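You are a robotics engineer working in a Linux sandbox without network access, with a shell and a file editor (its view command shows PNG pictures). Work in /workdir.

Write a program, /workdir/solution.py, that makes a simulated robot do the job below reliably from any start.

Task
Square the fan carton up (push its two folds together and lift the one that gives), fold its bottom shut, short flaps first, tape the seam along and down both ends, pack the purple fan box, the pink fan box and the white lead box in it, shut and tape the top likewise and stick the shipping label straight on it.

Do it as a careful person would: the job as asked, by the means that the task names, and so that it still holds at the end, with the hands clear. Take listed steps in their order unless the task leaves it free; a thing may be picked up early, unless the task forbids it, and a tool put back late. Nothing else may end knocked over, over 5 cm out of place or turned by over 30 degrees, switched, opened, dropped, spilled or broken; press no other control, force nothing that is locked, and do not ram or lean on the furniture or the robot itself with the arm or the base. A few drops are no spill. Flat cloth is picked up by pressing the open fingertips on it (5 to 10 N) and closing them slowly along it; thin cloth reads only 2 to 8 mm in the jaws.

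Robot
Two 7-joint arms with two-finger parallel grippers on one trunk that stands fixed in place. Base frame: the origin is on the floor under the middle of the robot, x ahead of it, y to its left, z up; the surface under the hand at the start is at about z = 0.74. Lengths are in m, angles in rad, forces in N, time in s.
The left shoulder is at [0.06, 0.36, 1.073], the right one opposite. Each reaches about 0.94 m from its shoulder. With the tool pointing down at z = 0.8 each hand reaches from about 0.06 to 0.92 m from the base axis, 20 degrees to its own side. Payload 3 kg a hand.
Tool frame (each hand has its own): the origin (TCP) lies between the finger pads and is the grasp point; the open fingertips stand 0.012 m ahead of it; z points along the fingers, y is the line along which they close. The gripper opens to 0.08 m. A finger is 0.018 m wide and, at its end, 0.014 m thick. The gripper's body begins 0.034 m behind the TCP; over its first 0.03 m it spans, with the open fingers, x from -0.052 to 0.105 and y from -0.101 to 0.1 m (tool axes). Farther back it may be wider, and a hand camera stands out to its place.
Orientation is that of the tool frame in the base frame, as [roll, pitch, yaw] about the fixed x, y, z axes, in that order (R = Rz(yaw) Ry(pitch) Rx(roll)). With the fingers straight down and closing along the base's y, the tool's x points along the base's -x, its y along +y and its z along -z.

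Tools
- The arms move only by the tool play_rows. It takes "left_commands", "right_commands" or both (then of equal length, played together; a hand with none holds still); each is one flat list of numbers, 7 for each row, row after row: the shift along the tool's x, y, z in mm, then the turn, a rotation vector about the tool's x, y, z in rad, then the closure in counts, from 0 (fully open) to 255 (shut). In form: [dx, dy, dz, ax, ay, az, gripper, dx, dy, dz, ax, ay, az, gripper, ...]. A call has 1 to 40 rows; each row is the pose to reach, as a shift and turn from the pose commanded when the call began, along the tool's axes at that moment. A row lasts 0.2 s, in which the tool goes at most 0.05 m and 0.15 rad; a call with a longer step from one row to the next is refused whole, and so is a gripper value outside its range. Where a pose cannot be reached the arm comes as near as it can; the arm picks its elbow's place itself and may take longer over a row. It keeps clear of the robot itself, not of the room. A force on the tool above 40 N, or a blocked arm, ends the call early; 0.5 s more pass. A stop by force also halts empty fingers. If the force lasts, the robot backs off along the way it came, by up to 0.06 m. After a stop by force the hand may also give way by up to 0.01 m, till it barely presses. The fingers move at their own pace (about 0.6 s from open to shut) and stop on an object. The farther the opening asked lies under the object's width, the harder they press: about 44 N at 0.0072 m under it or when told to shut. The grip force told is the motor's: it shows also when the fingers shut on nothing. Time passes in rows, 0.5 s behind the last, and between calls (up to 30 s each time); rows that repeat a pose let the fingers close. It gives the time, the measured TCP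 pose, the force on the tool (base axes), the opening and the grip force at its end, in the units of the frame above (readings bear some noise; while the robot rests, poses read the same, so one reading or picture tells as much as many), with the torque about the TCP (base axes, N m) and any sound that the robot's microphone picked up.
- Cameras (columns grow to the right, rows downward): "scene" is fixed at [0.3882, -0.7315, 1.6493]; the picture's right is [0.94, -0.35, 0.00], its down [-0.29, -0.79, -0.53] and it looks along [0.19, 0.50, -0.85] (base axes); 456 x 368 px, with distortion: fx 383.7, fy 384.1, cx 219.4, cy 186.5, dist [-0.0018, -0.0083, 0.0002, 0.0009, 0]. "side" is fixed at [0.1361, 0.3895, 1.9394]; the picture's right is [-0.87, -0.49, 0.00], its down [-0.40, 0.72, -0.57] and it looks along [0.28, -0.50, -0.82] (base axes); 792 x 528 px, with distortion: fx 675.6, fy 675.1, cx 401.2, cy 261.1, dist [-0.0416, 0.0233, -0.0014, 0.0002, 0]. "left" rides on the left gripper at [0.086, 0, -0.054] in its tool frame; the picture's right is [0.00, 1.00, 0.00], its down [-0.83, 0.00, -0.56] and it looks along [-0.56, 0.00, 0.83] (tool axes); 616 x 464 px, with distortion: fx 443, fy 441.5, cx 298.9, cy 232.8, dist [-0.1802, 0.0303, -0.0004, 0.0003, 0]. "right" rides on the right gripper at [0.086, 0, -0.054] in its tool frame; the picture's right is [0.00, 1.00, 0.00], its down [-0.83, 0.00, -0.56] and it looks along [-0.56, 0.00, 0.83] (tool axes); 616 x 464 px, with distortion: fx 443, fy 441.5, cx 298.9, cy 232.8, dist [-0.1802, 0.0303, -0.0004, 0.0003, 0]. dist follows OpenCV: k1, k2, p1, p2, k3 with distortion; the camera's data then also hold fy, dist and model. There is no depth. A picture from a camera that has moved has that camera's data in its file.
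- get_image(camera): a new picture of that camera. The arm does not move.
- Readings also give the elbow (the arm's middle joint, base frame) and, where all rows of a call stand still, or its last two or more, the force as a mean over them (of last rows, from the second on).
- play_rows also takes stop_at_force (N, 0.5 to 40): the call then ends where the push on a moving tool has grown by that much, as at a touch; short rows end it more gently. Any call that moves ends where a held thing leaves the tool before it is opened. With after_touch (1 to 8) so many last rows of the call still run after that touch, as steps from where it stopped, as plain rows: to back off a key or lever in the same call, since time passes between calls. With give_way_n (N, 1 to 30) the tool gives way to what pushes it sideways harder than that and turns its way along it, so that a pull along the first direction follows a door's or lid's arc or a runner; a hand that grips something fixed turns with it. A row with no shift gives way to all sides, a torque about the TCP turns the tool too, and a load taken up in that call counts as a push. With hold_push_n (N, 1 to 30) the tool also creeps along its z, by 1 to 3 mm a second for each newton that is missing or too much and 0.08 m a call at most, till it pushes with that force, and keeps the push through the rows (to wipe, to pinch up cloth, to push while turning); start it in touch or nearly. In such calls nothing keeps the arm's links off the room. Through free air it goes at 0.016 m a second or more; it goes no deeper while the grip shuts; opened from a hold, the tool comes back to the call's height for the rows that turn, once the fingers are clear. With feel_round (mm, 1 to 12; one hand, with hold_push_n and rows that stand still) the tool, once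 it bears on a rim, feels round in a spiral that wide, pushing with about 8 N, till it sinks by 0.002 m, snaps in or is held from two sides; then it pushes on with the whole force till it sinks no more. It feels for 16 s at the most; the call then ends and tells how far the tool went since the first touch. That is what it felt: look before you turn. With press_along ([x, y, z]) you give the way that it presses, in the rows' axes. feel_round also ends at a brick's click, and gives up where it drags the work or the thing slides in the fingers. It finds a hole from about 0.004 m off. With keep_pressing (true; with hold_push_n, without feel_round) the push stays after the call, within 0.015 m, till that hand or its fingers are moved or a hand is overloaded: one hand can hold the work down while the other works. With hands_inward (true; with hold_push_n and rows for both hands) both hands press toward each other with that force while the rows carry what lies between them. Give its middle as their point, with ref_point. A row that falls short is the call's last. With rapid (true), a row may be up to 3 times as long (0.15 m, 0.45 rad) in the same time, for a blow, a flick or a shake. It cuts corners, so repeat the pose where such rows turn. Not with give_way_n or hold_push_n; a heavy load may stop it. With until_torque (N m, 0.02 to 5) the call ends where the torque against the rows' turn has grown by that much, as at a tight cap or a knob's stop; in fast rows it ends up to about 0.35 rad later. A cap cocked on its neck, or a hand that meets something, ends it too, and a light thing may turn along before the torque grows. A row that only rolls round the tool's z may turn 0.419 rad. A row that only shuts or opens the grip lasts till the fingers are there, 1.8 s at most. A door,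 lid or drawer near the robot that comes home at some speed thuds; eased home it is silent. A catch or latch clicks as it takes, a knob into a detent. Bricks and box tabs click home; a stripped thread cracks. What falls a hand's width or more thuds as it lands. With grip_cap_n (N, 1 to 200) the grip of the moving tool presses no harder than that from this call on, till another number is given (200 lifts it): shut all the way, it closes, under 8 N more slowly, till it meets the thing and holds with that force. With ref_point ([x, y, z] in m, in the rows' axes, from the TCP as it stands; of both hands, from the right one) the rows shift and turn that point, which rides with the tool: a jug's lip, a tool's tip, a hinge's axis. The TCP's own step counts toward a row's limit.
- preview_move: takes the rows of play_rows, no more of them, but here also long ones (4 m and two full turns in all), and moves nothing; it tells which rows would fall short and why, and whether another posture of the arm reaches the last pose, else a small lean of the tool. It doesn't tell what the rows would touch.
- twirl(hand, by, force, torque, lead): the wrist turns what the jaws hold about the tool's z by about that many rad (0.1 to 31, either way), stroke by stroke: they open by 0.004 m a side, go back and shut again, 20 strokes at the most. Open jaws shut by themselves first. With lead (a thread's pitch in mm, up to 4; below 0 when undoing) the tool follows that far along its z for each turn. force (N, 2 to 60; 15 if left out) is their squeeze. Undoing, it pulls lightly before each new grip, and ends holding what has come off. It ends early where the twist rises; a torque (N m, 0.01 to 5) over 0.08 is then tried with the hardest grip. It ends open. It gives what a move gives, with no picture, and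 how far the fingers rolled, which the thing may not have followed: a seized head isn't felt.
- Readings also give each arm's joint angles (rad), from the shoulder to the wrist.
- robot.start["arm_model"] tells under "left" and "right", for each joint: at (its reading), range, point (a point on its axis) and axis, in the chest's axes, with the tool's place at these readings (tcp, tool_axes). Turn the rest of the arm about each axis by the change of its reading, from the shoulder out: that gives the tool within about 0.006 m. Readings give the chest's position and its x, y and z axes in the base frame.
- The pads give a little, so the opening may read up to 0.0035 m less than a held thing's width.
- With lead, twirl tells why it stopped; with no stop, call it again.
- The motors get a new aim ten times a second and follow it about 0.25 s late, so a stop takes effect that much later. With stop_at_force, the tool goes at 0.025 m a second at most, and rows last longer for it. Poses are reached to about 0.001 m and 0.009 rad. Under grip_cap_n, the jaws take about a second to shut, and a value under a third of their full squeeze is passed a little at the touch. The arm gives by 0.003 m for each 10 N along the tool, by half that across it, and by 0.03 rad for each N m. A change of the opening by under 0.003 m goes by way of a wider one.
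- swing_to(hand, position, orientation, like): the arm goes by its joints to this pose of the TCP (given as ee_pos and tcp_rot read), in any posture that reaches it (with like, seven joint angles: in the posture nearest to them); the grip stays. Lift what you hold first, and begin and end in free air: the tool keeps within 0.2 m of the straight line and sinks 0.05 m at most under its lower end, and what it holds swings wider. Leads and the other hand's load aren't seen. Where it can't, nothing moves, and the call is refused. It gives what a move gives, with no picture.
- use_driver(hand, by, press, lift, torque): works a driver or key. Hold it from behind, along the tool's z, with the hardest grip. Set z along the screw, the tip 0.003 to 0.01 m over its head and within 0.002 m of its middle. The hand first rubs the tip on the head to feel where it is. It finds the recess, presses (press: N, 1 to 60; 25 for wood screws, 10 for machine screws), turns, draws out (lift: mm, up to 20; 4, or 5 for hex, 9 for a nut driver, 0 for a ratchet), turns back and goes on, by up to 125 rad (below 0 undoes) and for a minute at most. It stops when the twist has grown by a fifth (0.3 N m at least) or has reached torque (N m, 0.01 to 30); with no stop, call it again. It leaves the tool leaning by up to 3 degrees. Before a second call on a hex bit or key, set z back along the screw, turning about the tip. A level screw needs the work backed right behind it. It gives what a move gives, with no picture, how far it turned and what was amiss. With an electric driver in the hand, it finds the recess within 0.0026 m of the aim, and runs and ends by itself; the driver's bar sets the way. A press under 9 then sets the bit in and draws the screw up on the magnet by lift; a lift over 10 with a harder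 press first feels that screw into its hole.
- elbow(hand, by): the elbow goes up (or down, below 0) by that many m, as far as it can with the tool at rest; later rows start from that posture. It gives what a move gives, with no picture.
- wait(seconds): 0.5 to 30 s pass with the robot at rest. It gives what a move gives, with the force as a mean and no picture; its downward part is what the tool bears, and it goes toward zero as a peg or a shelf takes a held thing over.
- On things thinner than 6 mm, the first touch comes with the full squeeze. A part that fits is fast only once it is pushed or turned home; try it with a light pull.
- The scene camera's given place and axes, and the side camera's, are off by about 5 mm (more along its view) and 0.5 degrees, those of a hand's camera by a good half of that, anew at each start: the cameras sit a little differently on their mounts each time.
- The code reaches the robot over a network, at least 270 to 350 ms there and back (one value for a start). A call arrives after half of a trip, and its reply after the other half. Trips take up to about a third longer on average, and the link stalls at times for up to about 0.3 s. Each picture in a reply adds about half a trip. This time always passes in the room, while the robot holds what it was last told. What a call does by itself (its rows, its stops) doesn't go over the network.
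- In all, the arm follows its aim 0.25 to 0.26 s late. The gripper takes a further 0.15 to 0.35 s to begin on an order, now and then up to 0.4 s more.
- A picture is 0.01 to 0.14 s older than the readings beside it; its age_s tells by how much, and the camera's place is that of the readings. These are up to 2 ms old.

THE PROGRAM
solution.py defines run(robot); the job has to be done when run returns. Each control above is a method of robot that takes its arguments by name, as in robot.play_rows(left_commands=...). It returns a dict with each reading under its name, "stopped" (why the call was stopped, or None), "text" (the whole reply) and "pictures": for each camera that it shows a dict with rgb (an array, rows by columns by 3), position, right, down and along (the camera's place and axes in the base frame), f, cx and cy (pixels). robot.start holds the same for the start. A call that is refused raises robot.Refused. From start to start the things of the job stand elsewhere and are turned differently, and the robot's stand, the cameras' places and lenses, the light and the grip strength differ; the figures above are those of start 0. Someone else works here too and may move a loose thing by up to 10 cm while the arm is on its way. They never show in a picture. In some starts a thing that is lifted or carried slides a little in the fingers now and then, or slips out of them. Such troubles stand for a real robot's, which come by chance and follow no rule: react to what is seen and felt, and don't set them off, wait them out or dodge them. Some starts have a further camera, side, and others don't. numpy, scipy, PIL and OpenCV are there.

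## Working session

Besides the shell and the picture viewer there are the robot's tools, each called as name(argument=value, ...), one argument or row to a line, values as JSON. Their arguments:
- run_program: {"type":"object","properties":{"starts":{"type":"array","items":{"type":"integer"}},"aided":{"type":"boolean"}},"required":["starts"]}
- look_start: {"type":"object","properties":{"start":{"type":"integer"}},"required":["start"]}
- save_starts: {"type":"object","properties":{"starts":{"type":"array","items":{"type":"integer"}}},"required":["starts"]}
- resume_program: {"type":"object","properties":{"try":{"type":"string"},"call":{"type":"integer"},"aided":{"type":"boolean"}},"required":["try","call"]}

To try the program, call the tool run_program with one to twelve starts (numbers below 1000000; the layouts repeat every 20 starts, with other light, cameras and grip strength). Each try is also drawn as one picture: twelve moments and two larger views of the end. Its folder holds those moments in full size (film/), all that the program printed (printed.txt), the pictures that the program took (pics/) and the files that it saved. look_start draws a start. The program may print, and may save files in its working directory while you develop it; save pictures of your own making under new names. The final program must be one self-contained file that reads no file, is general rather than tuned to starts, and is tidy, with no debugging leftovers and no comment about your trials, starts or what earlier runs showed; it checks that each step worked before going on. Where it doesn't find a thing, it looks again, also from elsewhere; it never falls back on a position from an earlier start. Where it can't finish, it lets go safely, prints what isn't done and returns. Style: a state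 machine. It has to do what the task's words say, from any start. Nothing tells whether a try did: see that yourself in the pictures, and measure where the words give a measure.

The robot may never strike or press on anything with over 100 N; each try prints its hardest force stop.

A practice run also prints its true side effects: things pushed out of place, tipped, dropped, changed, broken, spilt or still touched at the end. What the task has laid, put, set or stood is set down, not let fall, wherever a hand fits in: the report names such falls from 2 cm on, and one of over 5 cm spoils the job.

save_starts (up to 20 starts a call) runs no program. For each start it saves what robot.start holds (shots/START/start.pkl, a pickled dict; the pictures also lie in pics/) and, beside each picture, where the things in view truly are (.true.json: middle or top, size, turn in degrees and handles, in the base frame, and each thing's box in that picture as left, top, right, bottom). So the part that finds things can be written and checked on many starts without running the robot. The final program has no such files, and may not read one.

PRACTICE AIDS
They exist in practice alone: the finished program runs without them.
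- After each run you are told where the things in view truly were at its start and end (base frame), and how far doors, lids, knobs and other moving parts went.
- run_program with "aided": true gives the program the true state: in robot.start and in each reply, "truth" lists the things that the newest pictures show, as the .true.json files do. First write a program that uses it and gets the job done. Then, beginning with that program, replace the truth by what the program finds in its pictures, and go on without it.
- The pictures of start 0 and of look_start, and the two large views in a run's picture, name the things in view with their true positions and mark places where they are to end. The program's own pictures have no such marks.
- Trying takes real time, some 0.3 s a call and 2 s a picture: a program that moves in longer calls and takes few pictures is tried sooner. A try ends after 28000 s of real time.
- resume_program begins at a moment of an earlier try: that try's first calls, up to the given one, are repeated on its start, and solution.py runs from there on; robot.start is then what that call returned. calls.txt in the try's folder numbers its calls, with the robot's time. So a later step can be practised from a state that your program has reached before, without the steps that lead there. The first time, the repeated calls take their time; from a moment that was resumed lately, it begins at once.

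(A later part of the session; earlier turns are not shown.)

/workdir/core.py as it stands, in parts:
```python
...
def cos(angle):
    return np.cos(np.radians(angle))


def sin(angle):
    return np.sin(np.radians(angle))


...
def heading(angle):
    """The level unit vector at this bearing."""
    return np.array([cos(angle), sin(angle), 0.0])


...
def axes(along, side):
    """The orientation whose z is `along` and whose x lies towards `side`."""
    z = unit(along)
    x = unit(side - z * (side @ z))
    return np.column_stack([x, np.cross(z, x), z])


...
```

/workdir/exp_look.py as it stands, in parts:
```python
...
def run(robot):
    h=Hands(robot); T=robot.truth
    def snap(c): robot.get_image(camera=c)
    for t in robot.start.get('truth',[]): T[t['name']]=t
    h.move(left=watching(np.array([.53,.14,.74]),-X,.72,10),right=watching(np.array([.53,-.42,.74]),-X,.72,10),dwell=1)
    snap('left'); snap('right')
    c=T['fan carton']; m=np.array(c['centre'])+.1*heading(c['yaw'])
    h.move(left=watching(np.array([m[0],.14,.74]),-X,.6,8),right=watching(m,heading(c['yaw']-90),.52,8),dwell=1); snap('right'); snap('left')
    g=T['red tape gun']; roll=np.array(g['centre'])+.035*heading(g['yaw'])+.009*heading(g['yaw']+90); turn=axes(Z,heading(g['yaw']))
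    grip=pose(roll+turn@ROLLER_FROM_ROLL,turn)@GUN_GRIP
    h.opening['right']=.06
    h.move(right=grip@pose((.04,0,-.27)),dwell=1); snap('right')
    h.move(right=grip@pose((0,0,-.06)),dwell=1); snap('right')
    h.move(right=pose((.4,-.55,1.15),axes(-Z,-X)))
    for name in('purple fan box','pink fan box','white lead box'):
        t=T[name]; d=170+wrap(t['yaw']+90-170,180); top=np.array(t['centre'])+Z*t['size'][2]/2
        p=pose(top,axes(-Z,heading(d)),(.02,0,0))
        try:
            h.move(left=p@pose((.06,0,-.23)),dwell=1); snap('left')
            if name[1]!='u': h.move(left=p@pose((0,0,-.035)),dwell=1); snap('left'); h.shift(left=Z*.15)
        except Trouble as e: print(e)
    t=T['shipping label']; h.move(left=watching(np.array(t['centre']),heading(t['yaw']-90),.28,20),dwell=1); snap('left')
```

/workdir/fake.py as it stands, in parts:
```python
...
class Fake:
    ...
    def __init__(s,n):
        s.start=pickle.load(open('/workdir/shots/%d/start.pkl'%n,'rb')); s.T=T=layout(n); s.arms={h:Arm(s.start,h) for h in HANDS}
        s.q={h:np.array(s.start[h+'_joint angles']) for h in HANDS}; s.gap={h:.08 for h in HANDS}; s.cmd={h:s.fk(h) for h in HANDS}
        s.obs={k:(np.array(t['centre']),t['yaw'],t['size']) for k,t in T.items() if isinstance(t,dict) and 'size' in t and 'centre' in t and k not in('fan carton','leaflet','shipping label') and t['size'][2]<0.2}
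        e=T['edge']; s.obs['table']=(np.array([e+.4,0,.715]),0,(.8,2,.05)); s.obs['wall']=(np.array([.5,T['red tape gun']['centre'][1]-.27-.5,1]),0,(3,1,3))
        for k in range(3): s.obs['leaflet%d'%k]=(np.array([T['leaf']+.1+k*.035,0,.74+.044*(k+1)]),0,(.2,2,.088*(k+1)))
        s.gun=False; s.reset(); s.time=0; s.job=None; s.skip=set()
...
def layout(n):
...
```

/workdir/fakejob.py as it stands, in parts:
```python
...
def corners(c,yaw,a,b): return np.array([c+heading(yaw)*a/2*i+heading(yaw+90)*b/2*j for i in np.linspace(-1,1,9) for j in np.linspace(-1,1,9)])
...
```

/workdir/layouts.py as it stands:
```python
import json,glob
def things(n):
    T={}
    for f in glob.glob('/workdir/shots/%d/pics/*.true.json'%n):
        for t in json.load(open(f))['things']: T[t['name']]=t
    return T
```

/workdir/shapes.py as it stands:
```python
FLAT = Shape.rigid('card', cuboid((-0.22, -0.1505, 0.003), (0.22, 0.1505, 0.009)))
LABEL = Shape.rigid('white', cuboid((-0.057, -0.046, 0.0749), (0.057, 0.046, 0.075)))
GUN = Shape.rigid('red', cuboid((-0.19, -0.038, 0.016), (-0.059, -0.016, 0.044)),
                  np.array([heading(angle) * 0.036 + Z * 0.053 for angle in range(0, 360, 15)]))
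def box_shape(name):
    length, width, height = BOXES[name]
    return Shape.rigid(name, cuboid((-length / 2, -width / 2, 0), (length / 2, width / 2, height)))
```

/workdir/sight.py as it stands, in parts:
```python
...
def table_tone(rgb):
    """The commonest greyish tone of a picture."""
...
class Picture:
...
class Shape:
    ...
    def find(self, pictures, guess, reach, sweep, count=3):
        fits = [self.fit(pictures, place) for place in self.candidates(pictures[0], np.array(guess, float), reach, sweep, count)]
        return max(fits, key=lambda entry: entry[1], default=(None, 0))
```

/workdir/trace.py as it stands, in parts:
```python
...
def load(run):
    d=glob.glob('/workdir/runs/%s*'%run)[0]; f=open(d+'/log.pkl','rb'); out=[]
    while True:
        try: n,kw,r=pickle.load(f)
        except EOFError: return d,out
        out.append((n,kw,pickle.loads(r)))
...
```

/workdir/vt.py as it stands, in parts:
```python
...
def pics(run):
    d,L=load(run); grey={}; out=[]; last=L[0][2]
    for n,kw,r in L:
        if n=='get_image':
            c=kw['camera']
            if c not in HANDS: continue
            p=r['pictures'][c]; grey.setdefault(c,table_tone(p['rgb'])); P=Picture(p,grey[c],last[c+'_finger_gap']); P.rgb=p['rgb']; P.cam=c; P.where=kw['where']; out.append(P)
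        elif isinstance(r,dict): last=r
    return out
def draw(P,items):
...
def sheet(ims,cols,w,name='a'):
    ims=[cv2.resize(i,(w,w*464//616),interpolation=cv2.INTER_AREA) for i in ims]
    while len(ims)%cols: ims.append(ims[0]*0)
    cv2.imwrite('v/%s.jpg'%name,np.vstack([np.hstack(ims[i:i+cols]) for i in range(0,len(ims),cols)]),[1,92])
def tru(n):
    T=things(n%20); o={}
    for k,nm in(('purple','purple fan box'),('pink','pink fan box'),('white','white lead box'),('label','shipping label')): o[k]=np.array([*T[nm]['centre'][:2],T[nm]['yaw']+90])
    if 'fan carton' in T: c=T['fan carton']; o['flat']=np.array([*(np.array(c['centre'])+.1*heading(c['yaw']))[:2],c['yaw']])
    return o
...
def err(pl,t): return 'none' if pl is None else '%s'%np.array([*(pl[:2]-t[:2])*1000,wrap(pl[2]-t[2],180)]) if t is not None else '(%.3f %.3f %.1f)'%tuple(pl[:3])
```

View /workdir/v/a.jpg

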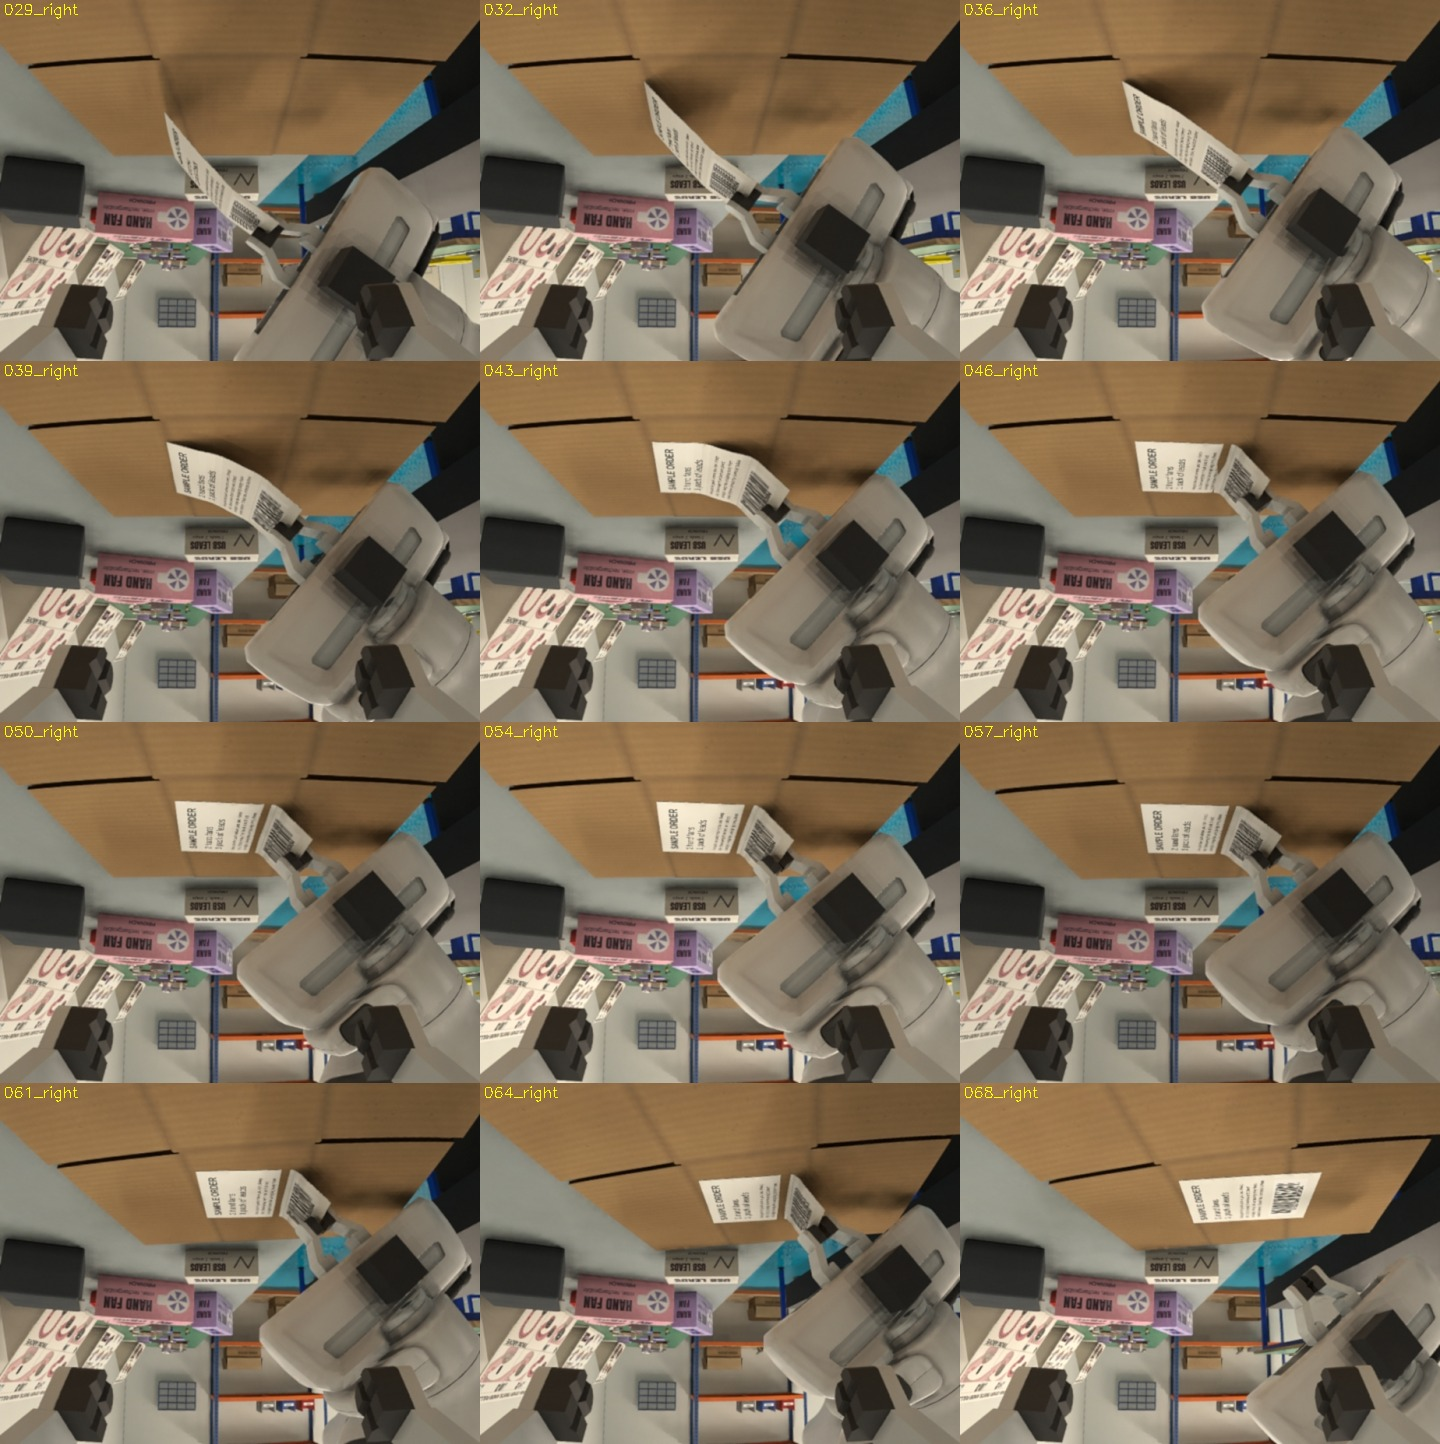

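```bash
cd /workdir
cat > t.py <<'E'
exec(open('vt.py').read())
import json
ims=[]; ex={}
for n in range(20):
    S=pickle.load(open('shots/%d/start.pkl'%n,'rb')); T=things(n); Ps=[]
    for c in('scene','side','right'):
        if c not in S['pictures']: continue
        p=S['pictures'][c]; P=Picture(p,table_tone(S['pictures']['right']['rgb'])*0+[-.02,-.05,4.8],.08); P.rgb=p['rgb']; P.cam=c
        if c!='right': P.free[:]=1
        Ps.append(P)
    t=tru(n); g=t.get('flat',np.array([.5,-.3,-90]))
    fl=max((FLAT.find([P],g,.15,25) for P in Ps[:2]),key=lambda e:e[1])
    if 'flat' in t: fl=(t['flat'],1)
    gs=[(*GUN.find([P],[*(fl[0][:2]+.32*heading(fl[0][2])[:2]),0],.15,30),P.cam) for P in Ps]
    b=max(gs,key=lambda e:e[1]); tg=T.get('red tape gun')
    if tg: tg=np.array([*(np.array(tg['centre'])+.035*heading(tg['yaw'])+.009*heading(tg['yaw']+90))[:2],tg['yaw']])
    print(n,'flat',err(fl[0],None),'%.2f'%fl[1],'gun',[(err(x[0],None),round(float(x[1]),2),x[2]) for x in gs if x[1]>.25],tg is not None and err(tg,None))
    ims.append(draw([P for P in Ps if P.cam==b[2]][0],[(FLAT,fl[0]),(GUN,b[0])]))
sheet(ims,5,300)
E
python3 t.py
```

```text
0 flat (0.548 -0.370 -90.0) 1.00 gun [('(0.590 -0.704 -30.0)', 0.36, 'scene'), ('(0.592 -0.701 9.5)', 0.87, 'side')] False
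1 flat (0.411 -0.176 -78.0) 1.00 gun [('(0.417 -0.453 16.4)', 0.63, 'scene'), ('(0.439 -0.486 13.1)', 0.83, 'side')] False
2 flat (0.547 -0.295 -98.0) 1.00 gun [('(0.613 -0.583 -12.7)', 0.55, 'scene'), ('(0.597 -0.612 -24.8)', 0.3, 'side')] False
3 flat (0.502 -0.402 -78.0) 1.00 gun [('(0.556 -0.697 -5.4)', 1.0, 'scene'), ('(0.548 -0.658 -6.4)', 0.98, 'side'), ('(0.548 -0.674 -11.6)', 0.68, 'right')] (0.544 -0.674 -5.0)
4 flat (0.457 -0.208 -89.7) 1.00 gun [('(0.500 -0.539 9.4)', 1.0, 'scene'), ('(0.490 -0.552 9.1)', 0.98, 'side')] False
5 flat (0.448 -0.270 -90.0) 1.00 gun [('(0.491 -0.594 10.0)', 1.0, 'side')] False
6 flat (0.483 -0.212 -80.0) 1.00 gun [('(0.604 -0.513 -5.7)', 1.0, 'scene'), ('(0.595 -0.528 -5.4)', 0.98, 'side')] False
7 flat (0.448 -0.170 -90.0) 1.00 gun [('(0.496 -0.500 -30.1)', 0.36, 'scene'), ('(0.490 -0.510 9.5)', 0.93, 'side')] False
8 flat (0.435 -0.229 -81.0) 1.00 gun [('(0.475 -0.525 14.5)', 1.0, 'scene'), ('(0.478 -0.514 12.9)', 0.96, 'side')] False
9 flat (0.490 -0.308 -88.0) 1.00 gun [('(0.641 -0.695 -3.5)', 0.98, 'scene'), ('(0.639 -0.693 -1.7)', 0.97, 'side')] False
10 flat (0.518 -0.230 -81.0) 1.00 gun [('(0.631 -0.572 -5.0)', 1.0, 'scene'), ('(0.631 -0.585 -4.3)', 0.95, 'side')] False
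11 flat (0.525 -0.230 -73.0) 1.00 gun [('(0.583 -0.561 26.4)', 0.97, 'scene'), ('(0.585 -0.559 27.2)', 0.93, 'side')] False
12 flat (0.495 -0.342 -103.8) 0.77 gun [('(0.553 -0.659 -11.1)', 1.0, 'scene'), ('(0.550 -0.657 -11.2)', 1.0, 'side')] False
13 flat (0.458 -0.324 -96.0) 1.00 gun [('(0.527 -0.665 18.8)', 0.55, 'side')] False
14 flat (0.398 -0.270 -90.0) 1.00 gun [('(0.447 -0.609 9.0)', 0.98, 'scene')] False
15 flat (0.498 -0.270 -90.0) 1.00 gun [('(0.537 -0.593 28.9)', 0.96, 'scene'), ('(0.550 -0.597 9.2)', 0.98, 'side')] False
16 flat (0.578 -0.261 -96.0) 1.00 gun [('(0.632 -0.581 -25.2)', 0.52, 'scene'), ('(0.619 -0.583 11.2)', 0.69, 'side')] False
17 flat (0.707 -0.259 -83.0) 1.00 gun [('(0.798 -0.600 5.6)', 1.0, 'scene'), ('(0.800 -0.600 4.1)', 0.96, 'side')] False
18 flat (0.593 -0.267 -99.0) 1.00 gun [('(0.643 -0.648 13.2)', 0.48, 'side')] False
19 flat (0.348 -0.273 -97.0) 1.00 gun [('(0.428 -0.553 32.6)', 1.0, 'scene'), ('(0.428 -0.552 30.7)', 0.93, 'side')] False
```

```bash
cd /workdir && cat > mkextra.py <<'E'
import json,numpy as np
G={0:(.593,-.690,9),1:(.425,-.451,16),2:(.613,-.59,-12),3:(.579,-.668,-5),4:(.483,-.542,11),5:(.492,-.592,9),6:(.592,-.518,-5),7:(.492,-.495,9),8:(.476,-.52,14),9:(.64,-.694,-3),10:(.631,-.578,-5),11:(.584,-.56,27),12:(.558,-.669,-11),13:(.527,-.665,19),14:(.443,-.595,9),15:(.543,-.592,9),16:(.622,-.583,11),17:(.799,-.6,5),18:(.643,-.648,13),19:(.428,-.553,32)}
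F={4:(.457,-.208,-90),12:(.495,-.342,-104)}
h=lambda a:np.array([np.cos(np.radians(a)),np.sin(np.radians(a)),0]); o={}
for n,(x,y,a) in G.items():
    o[n]={'red tape gun':dict(centre=list(np.array([x,y,.769])-.035*h(a)-.009*h(a+90)),yaw=a,size=[.31,.128,.058])}
    if n in F: x,y,a=F[n]; o[n]['fan carton']=dict(centre=list(np.array([x,y,.742])-.1*h(a)),yaw=a)
json.dump(o,open('extra.json','w'))
E
python3 mkextra.py; cat > t.py <<'E'
import sys; __name__='x'
exec(open('fake.py').read())
for n in range(20):
    T=layout(n); c=T['fan carton']; u=heading(c['yaw']); m=np.array(c['centre'])+.1*u; v=heading(c['yaw']+90)
    g=T['red tape gun']; roll=np.array(g['centre'])+.035*heading(g['yaw'])+.009*heading(g['yaw']+90); R=axes(Z,heading(g['yaw']))
    GP=np.vstack([[roll+.055*heading(a) for a in range(0,360,10)],[roll+R@[x,y,0] for x in np.linspace(-.19,-.05,15) for y in(-.038,-.016)],[roll+R@[x,y,0] for x,y in((.107,-.047),(.12,-.06),(.096,-.035),(.06,-.03))]])
    BP=np.vstack([corners(np.array(T[k]['centre']),T[k]['yaw'],*T[k]['size'][:2]) for k in('purple fan box','pink fan box','white lead box','label feeder')])
    def gap(P,s,w):
        d=P-m; k=abs(d@v)<w; return round(((s*(d[k]@u)).min()-.22)*1000) if k.any() else 999
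    print(n,'left',gap(BP,-1,.045),gap(BP,-1,.16),'right',gap(GP,1,.045),gap(GP,1,.16),'edge %.3f'%T['edge'],'leaf-edge %.3f'%(T['leaf']-T['edge']),'flat-edge %.3f'%(m[0]-T['edge']),'label-edge %.3f'%(T['shipping label']['centre'][0]-T['edge']))
E
python3 t.py
```

```text
0 left 39 38 right 45 45 edge 0.358 leaf-edge 0.432 flat-edge 0.190 label-edge 0.310
1 left 43 5 right -3 -3 edge 0.208 leaf-edge 0.412 flat-edge 0.203 label-edge 0.332
2 left 50 50 right 68 8 edge 0.407 leaf-edge 0.420 flat-edge 0.140 label-edge 0.314
3 left 26 14 right 0 0 edge 0.288 leaf-edge 0.420 flat-edge 0.214 label-edge 0.314
4 left 35 35 right 59 59 edge 0.258 leaf-edge 0.432 flat-edge 0.199 label-edge 0.310
5 left 39 38 right 47 47 edge 0.260 leaf-edge 0.430 flat-edge 0.188 label-edge 0.308
6 left 55 55 right 46 45 edge 0.358 leaf-edge 0.398 flat-edge 0.125 label-edge 0.321
7 left 39 38 right 50 50 edge 0.260 leaf-edge 0.430 flat-edge 0.188 label-edge 0.308
8 left 35 35 right 19 19 edge 0.258 leaf-edge 0.451 flat-edge 0.177 label-edge 0.373
9 left 28 25 right 171 116 edge 0.348 leaf-edge 0.420 flat-edge 0.142 label-edge 0.314
10 left 148 22 right 90 87 edge 0.358 leaf-edge 0.420 flat-edge 0.160 label-edge 0.335
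11 left 49 44 right 58 58 edge 0.374 leaf-edge 0.420 flat-edge 0.151 label-edge 0.319
12 left 180 30 right 103 27 edge 0.308 leaf-edge 0.420 flat-edge 0.187 label-edge 0.359
13 left 43 35 right 160 57 edge 0.309 leaf-edge 0.430 flat-edge 0.149 label-edge 0.343
14 left 39 38 right 50 50 edge 0.208 leaf-edge 0.412 flat-edge 0.190 label-edge 0.310
15 left 17 16 right 48 47 edge 0.308 leaf-edge 0.432 flat-edge 0.190 label-edge 0.310
16 left 170 32 right 57 40 edge 0.421 leaf-edge 0.430 flat-edge 0.157 label-edge 0.293
17 left 33 -1 right 76 74 edge 0.508 leaf-edge 0.420 flat-edge 0.199 label-edge 0.320
18 left 32 29 right 194 94 edge 0.444 leaf-edge 0.420 flat-edge 0.149 label-edge 0.315
19 left 39 35 right 130 -7 edge 0.208 leaf-edge 0.413 flat-edge 0.140 label-edge 0.340
```

```bash
cd /workdir && cat > t.py <<'E'
from trace import load
d,L=load('034')
seen=set()
for i,(n,kw,r) in enumerate(L):
    if isinstance(r,dict):
        k=tuple(r)
        if k not in seen: seen.add(k); print(i,n,[x for x in k if not x.startswith(('left_','right_'))])
        if 'heard' in r['text']: print(i,[l for l in r['text'].split('\n') if 'heard' in l], r.get('heard'))
print(L[60][2]['text'])
print([ (i,kw['camera']) for i,(n,kw,r) in enumerate(L) if n=='get_image'])
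E
python3 t.py; python3 trace.py 034 0 60 | cut -c1-210
```

```text
0 start ['stopped', 'text', 't', 'chest position', 'chest axes', 'head pan, tilt', 'truth', 'pictures', 'arm_model']
1 play_rows ['stopped', 'text', 't', "left joints allow a turn about the tool's z of", "right joints allow a turn about the tool's z of", 'chest position', 'chest axes', 'head pan, tilt', 'truth', 'pictures']
2 swing_to ['stopped', 'text', 't', 'chest position', 'chest axes', 'head pan, tilt', 'truth', 'pictures']
6 play_rows ['stopped', 'text', 't', "left joints allow a turn about the tool's z of", "right joints allow a turn about the tool's z of", 'chest position', 'chest axes', 'head pan, tilt', 'truth', 'pictures']
12 play_rows ['stopped', 'text', 't', "left joints allow a turn about the tool's z of", "right joints allow a turn about the tool's z of", 'chest position', 'chest axes', 'head pan, tilt', 'stopped in row 4 (left hand)', 'truth', 'pictures']
16 get_image ['stopped', 'text', 'taken', 'truth', 'pictures']
17 wait ['stopped', 'text', 't', 'chest position', 'chest axes', 'head pan, tilt', 'truth', 'pictures']
34 play_rows ['stopped', 'text', 't', "right joints allow a turn about the tool's z of", 'chest position', 'chest axes', 'head pan, tilt', 'truth', 'pictures']
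35 play_rows ['stopped', 'text', 't', "right joints allow a turn about the tool's z of", 'chest position', 'chest axes', 'head pan, tilt', 'truth', 'pictures']
36 play_rows ['stopped', 'text', 't', "left joints allow a turn about the tool's z of", 'chest position', 'chest axes', 'head pan, tilt', 'truth', 'pictures']
46 play_rows ['stopped', 'text', 't', "left joints allow a turn about the tool's z of", 'chest position', 'chest axes', 'head pan, tilt', 'truth', 'pictures']
70 play_rows ['stopped', 'text', 't', "right joints allow a turn about the tool's z of", 'chest position', 'chest axes', 'head pan, tilt', 'heard', 'truth', 'pictures']
70 ['heard: rip'] rip
73 ['heard: rip'] rip
77 ['heard: rip'] rip
79 ['heard: rip'] rip
80 ['heard: rip, rip'] rip, rip
83 ['heard: rip, rip'] rip, rip
84 ['heard: rip, rip'] rip, rip
90 ['heard: rip'] rip
92 ['heard: rip'] rip
94 ['heard: rip'] rip
95 ['heard: snap'] snap
106 play_rows ['stopped', 'text', 't', "right joints allow a turn about the tool's z of", 'chest position', 'chest axes', 'head pan, tilt', 'stopped in row 4 (right hand)', 'truth', 'pictures']
135 play_rows ['stopped', 'text', 't', "left joints allow a turn about the tool's z of", 'chest position', 'chest axes', 'head pan, tilt', 'stopped in row 3 (left hand)', 'truth', 'pictures']
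164 play_rows ['stopped', 'text', 't', 'left hand out of reach, approached as far as the arm can', "left joints allow a turn about the tool's z of", 'chest position', 'chest axes', 'head pan, tilt', 'truth', 'pictures']
t: 156.1
left_ee_pos: [0.4551, -0.1607, 0.9585]
left_tcp_rot: [3.142, 0.735, 2.792]
left_force: [1.4, -0.5, 11.3]
left_moment: [-0.01, -0.05, 0.03]
left_finger_gap: 0.0794
left_grasp_force: 0.2
left_joint angles: [0.195, 0.44, 0.801, 2.061, -1.557, 0.627, 1.792]
left_elbow: [0.2309, 0.2654, 1.3348]
right_ee_pos: [0.4798, -0.4606, 1.1428]
right_tcp_rot: [3.14, -0.002, 3.056]
right_force: [-0.9, 1.0, -4.2]
right_moment: [-0.05, 0.25, 0.02]
right_finger_gap: 0.0219
right_grasp_force: 33.3
right_joint angles: [-0.209, -0.396, -0.023, 2.297, -0.009, 1.243, -0.141]
right_elbow: [0.0165, -0.3506, 1.3943]
right joints allow a turn about the tool's z of: [2.967, -4.538]
chest position: [0.0, 0.0001, 1.0731]
chest axes: [[1.0, -0.0001, 0.0001], [0.0001, 1.0, 0.0], [-0.0001, 0.0, 1.0]]
head pan, tilt: [-0.019, 0.857]
[(16, 'side'), (28, 'side'), (51, 'side'), (53, 'side'), (101, 'scene'), (109, 'side'), (121, 'side'), (122, 'side'), (124, 'side'), (146, 'left'), (147, 'side'), (149, 'side'), (165, 'side')]
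1 prepare(**{hand: [p for stage in s| L F1,0,-0 g40 R F1,0,0 g40 |  c466,-114,742/-80/0 
2 swing prepare(**{hand: [p for stage in s| L F0,-0,0 g40 
3 swing prepare(**{hand: [p for stage in s| R F-0,-0,-1 g40 
4 prepare(**{hand: [p for stage in s| L F-0,0,-0 g40 R F-0,-0,0 g40 
5 move(**beside, speed=0.1)| L F-0,0,-0 g40 R F-0,0,0 g40 
6 move(**pushed, speed=0.02, dwell=2| L F-6,25,5 g40 R F4,-29,2 g40 |  c466,-113,742/-80/0 
7 move(**started, speed=0.04)| L F-4,13,2 g40 R F3,-18,2 g40 |  c465,-107,762/-80/10 
8 move(**raised, speed=0.06, dwell=2| L F-2,7,1 g40 R F1,-8,2 g40 | lw=135 c476,-161,840/-80/56 
9 move(**levelled, speed=0.06, spin=| L F-2,9,-1 g40 R F2,-9,-1 g40 | lw=135 c476,-161,908/-81/56 
10 move(**rolled, speed=0.08, spin=0.| L F1,8,-1 g40 R F-1,-9,-0 g40 | lw=135 c423,-133,1010/-149/91 
11 move(**lowered, speed=0.06)| L F-0,7,-2 g40 R F-0,-8,1 g40 | lw=135 c422,-134,901/-148/90 
12 touch(2, left=-Z * 0.016, right=-Z| L F0,1,1 g40 R F-1,-0,-1 g40 | lw=135 c423,-133,892/-149/90 TOUCH
13 shift(left=-across * 0.035 + Z * 0| L F1,0,-0 g40 R F0,0,1 g40 | lw=122 c426,-104,894/-145/91 
14 shift(left=-across * 0.04 + Z * 0.| L F-0,-0,-0 g40 R F-0,-1,0 g40 | lw=116 c431,-84,891/-143/90 
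15 shift(left=-across * 0.03 + Z * 0.| L F0,1,-1 g40 R F0,0,-1 g40 
17 wait s.snap(); s.wait(0.5); T=s.r.truth| 
18 prepare(**{hand: [stage[hand] for | L F-0,1,-0 g50 R F-0,0,0 g50 
19 swing prepare(**{hand: [stage[hand] for | L F-0,-1,0 g50 
20 swing prepare(**{hand: [stage[hand] for | R F-0,-1,0 g50 
21 prepare(**{hand: [stage[hand] for | L F-0,0,1 g50 R F-0,0,1 g50 
22 move(**stages[1], speed=0.1)| L F0,0,0 g50 R F-0,-0,-1 g50 
23 grip(left=0, right=0)| L F-2,2,1 g3 R F1,-2,-0 g3 | lw=115 c434,-82,891/-143/90 
24 move(**{hand: [stage[hand] for sta| L F1,1,-1 g3 R F0,-1,-0 g3 | lw=89 c491,-38,900/-155/90 
25 move(**stages[-1], speed=0.04)| L F-1,0,2 g3 R F-0,-0,-1 g3 | lw=88 c491,-37,892/-155/90 
26 grip(left=0.04, right=0.04)| L F-0,-0,0 g40 R F-1,0,0 g40 | lw=88 c491,-38,891/-155/90 
27 shift(left=Z * 0.04, right=Z * 0.0| L F-0,1,0 g40 R F-1,0,0 g40 
29 wait s.snap(); s.wait(0.5); T=s.r.truth| 
30 prepare(left=[shifted(near_flap[0]| L F0,0,0 g0 R F-0,-1,0 g50 
31 swing prepare(left=[shifted(near_flap[0]| L F-1,-0,-0 g0 
32 swing prepare(left=[shifted(near_flap[0]| R F-0,0,-1 g50 
33 prepare(left=[shifted(near_flap[0]| L F1,0,0 g0 R F0,0,-0 g50 
34 move(right=anchor, speed=0.1)| R F0,-0,-0 g50 
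35 grip(right=0)| R F1,-1,1 g3 
36 move(left=near_flap[0])| L F-0,0,0 g0 | lw=88 c491,-38,892/-155/90 
37 move(left=near_flap, speed=0.05)| L F3,1,10 g0 R F1,2,2 g3 | lw=88 c493,-36,892/-155/90 
38 grip(right=WIDE_OPEN)| L F1,2,8 g0 R F-1,-0,-1 g80 | lw=88 c492,-37,893/-155/90 
39 move(right=far_flap, speed=0.07)| R F2,1,7 g80 | lbf=95 lw=89 c493,-37,891/-156/90 
40 move(left=round_the_corner + left_| L F-1,0,-0 g0 R F-1,0,12 g80 | lbf=92 lw=88 c493,-36,891/-156/90 
41 move(left=left_flap, speed=0.06)| L F1,4,4 g0 R F2,-2,7 g80 | btf=3 fbf=89 lbf=94 lw=88 c494,-46,891/-154/90 
42 move(right=over_the_top, speed=0.1| L F-0,0,4 g0 R F0,-1,0 g80 | btf=3 fbf=89 lbf=90 lw=88 c494,-46,891/-154/90 
43 move(right=right_flap, speed=0.07)| L F1,-1,4 g0 R F-2,1,5 g80 | bbf=85 fbf=89 ftf=3 lbf=90 lw=88 c485,-40,891/-151/90 
44 shift(right=-Z * 0.002, speed=0.02| L F0,-2,3 g0 R F0,1,5 g80 | bbf=87 fbf=89 ftf=3 lbf=90 lw=88 c485,-40,891/-151/90 
45 shift(left=Z * 0.02)| L F1,1,-0 g0 R F0,-1,7 g80 | bbf=86 fbf=87 ftf=3 lbf=90 lw=88 c486,-40,891/-151/90 
46 grip(left=WIDE_OPEN)| L F-0,-0,-2 g80 R F0,0,7 g80 
47 move(left=shifted(straddle, Z * 0.| L F-0,-1,-1 g80 R F0,0,8 g80 | bbf=87 fbf=87 ftf=3 lbf=90 lw=88 c486,-40,891/-151/90 
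48 move(left=shifted(straddle, -Z * 0| L F0,0,4 g79 R F1,2,2 g80 | bbf=90 fbf=90 lbf=90 lw=88 c486,-41,891/-151/90 
49 shift(right=Z * 0.05, dwell=2)| L F-0,-0,5 g79 R F-0,-1,0 g80 | bbf=90 fbf=89 lbf=90 lw=88 c486,-41,891/-151/90 
50 bear('left', -Z, 13, 0.012)| L F1,-1,13 g79 | bbf=90 fbf=90 lbf=90 lw=88 c486,-41,891/-151/90 
52 wait s.snap(); s.wait(0.5); T=s.r.truth| L F1,-0,12 g79 
54 prepare(right=[shifted(grip, Z * 0| L F-0,-0,11 g79 R F-0,0,1 g52 | bbf=90 fbf=90 lbf=90 lw=88 c486,-42,891/-151/90 
55 swing prepare(right=[shifted(grip, Z * 0| L F0,0,11 g79 R F-1,-1,1 g52 | bbf=90 fbf=90 lbf=90 lw=88 c486,-41,891/-151/90 
56 prepare(right=[shifted(grip, Z * 0| L F0,0,12 g79 R F-1,0,0 g52 
57 move(right=grip, speed=0.1)| L F-0,0,12 g79 R F-0,0,0 g52 
58 grip(right=0)| L F1,1,12 g79 R F-0,-1,1 g22 
59 shift(right=Z * 0.08, speed=0.08)| L F0,0,12 g79 R F1,0,-4 g22 | bbf=90 fbf=90 lbf=90 lw=88 c486,-42,891/-151/90 
60 prepare(right=path)| L F1,-0,11 g79 R F-1,1,-4 g22 | bbf=90 fbf=90 lbf=90 lw=88 c486,-41,891/-151/90 
```

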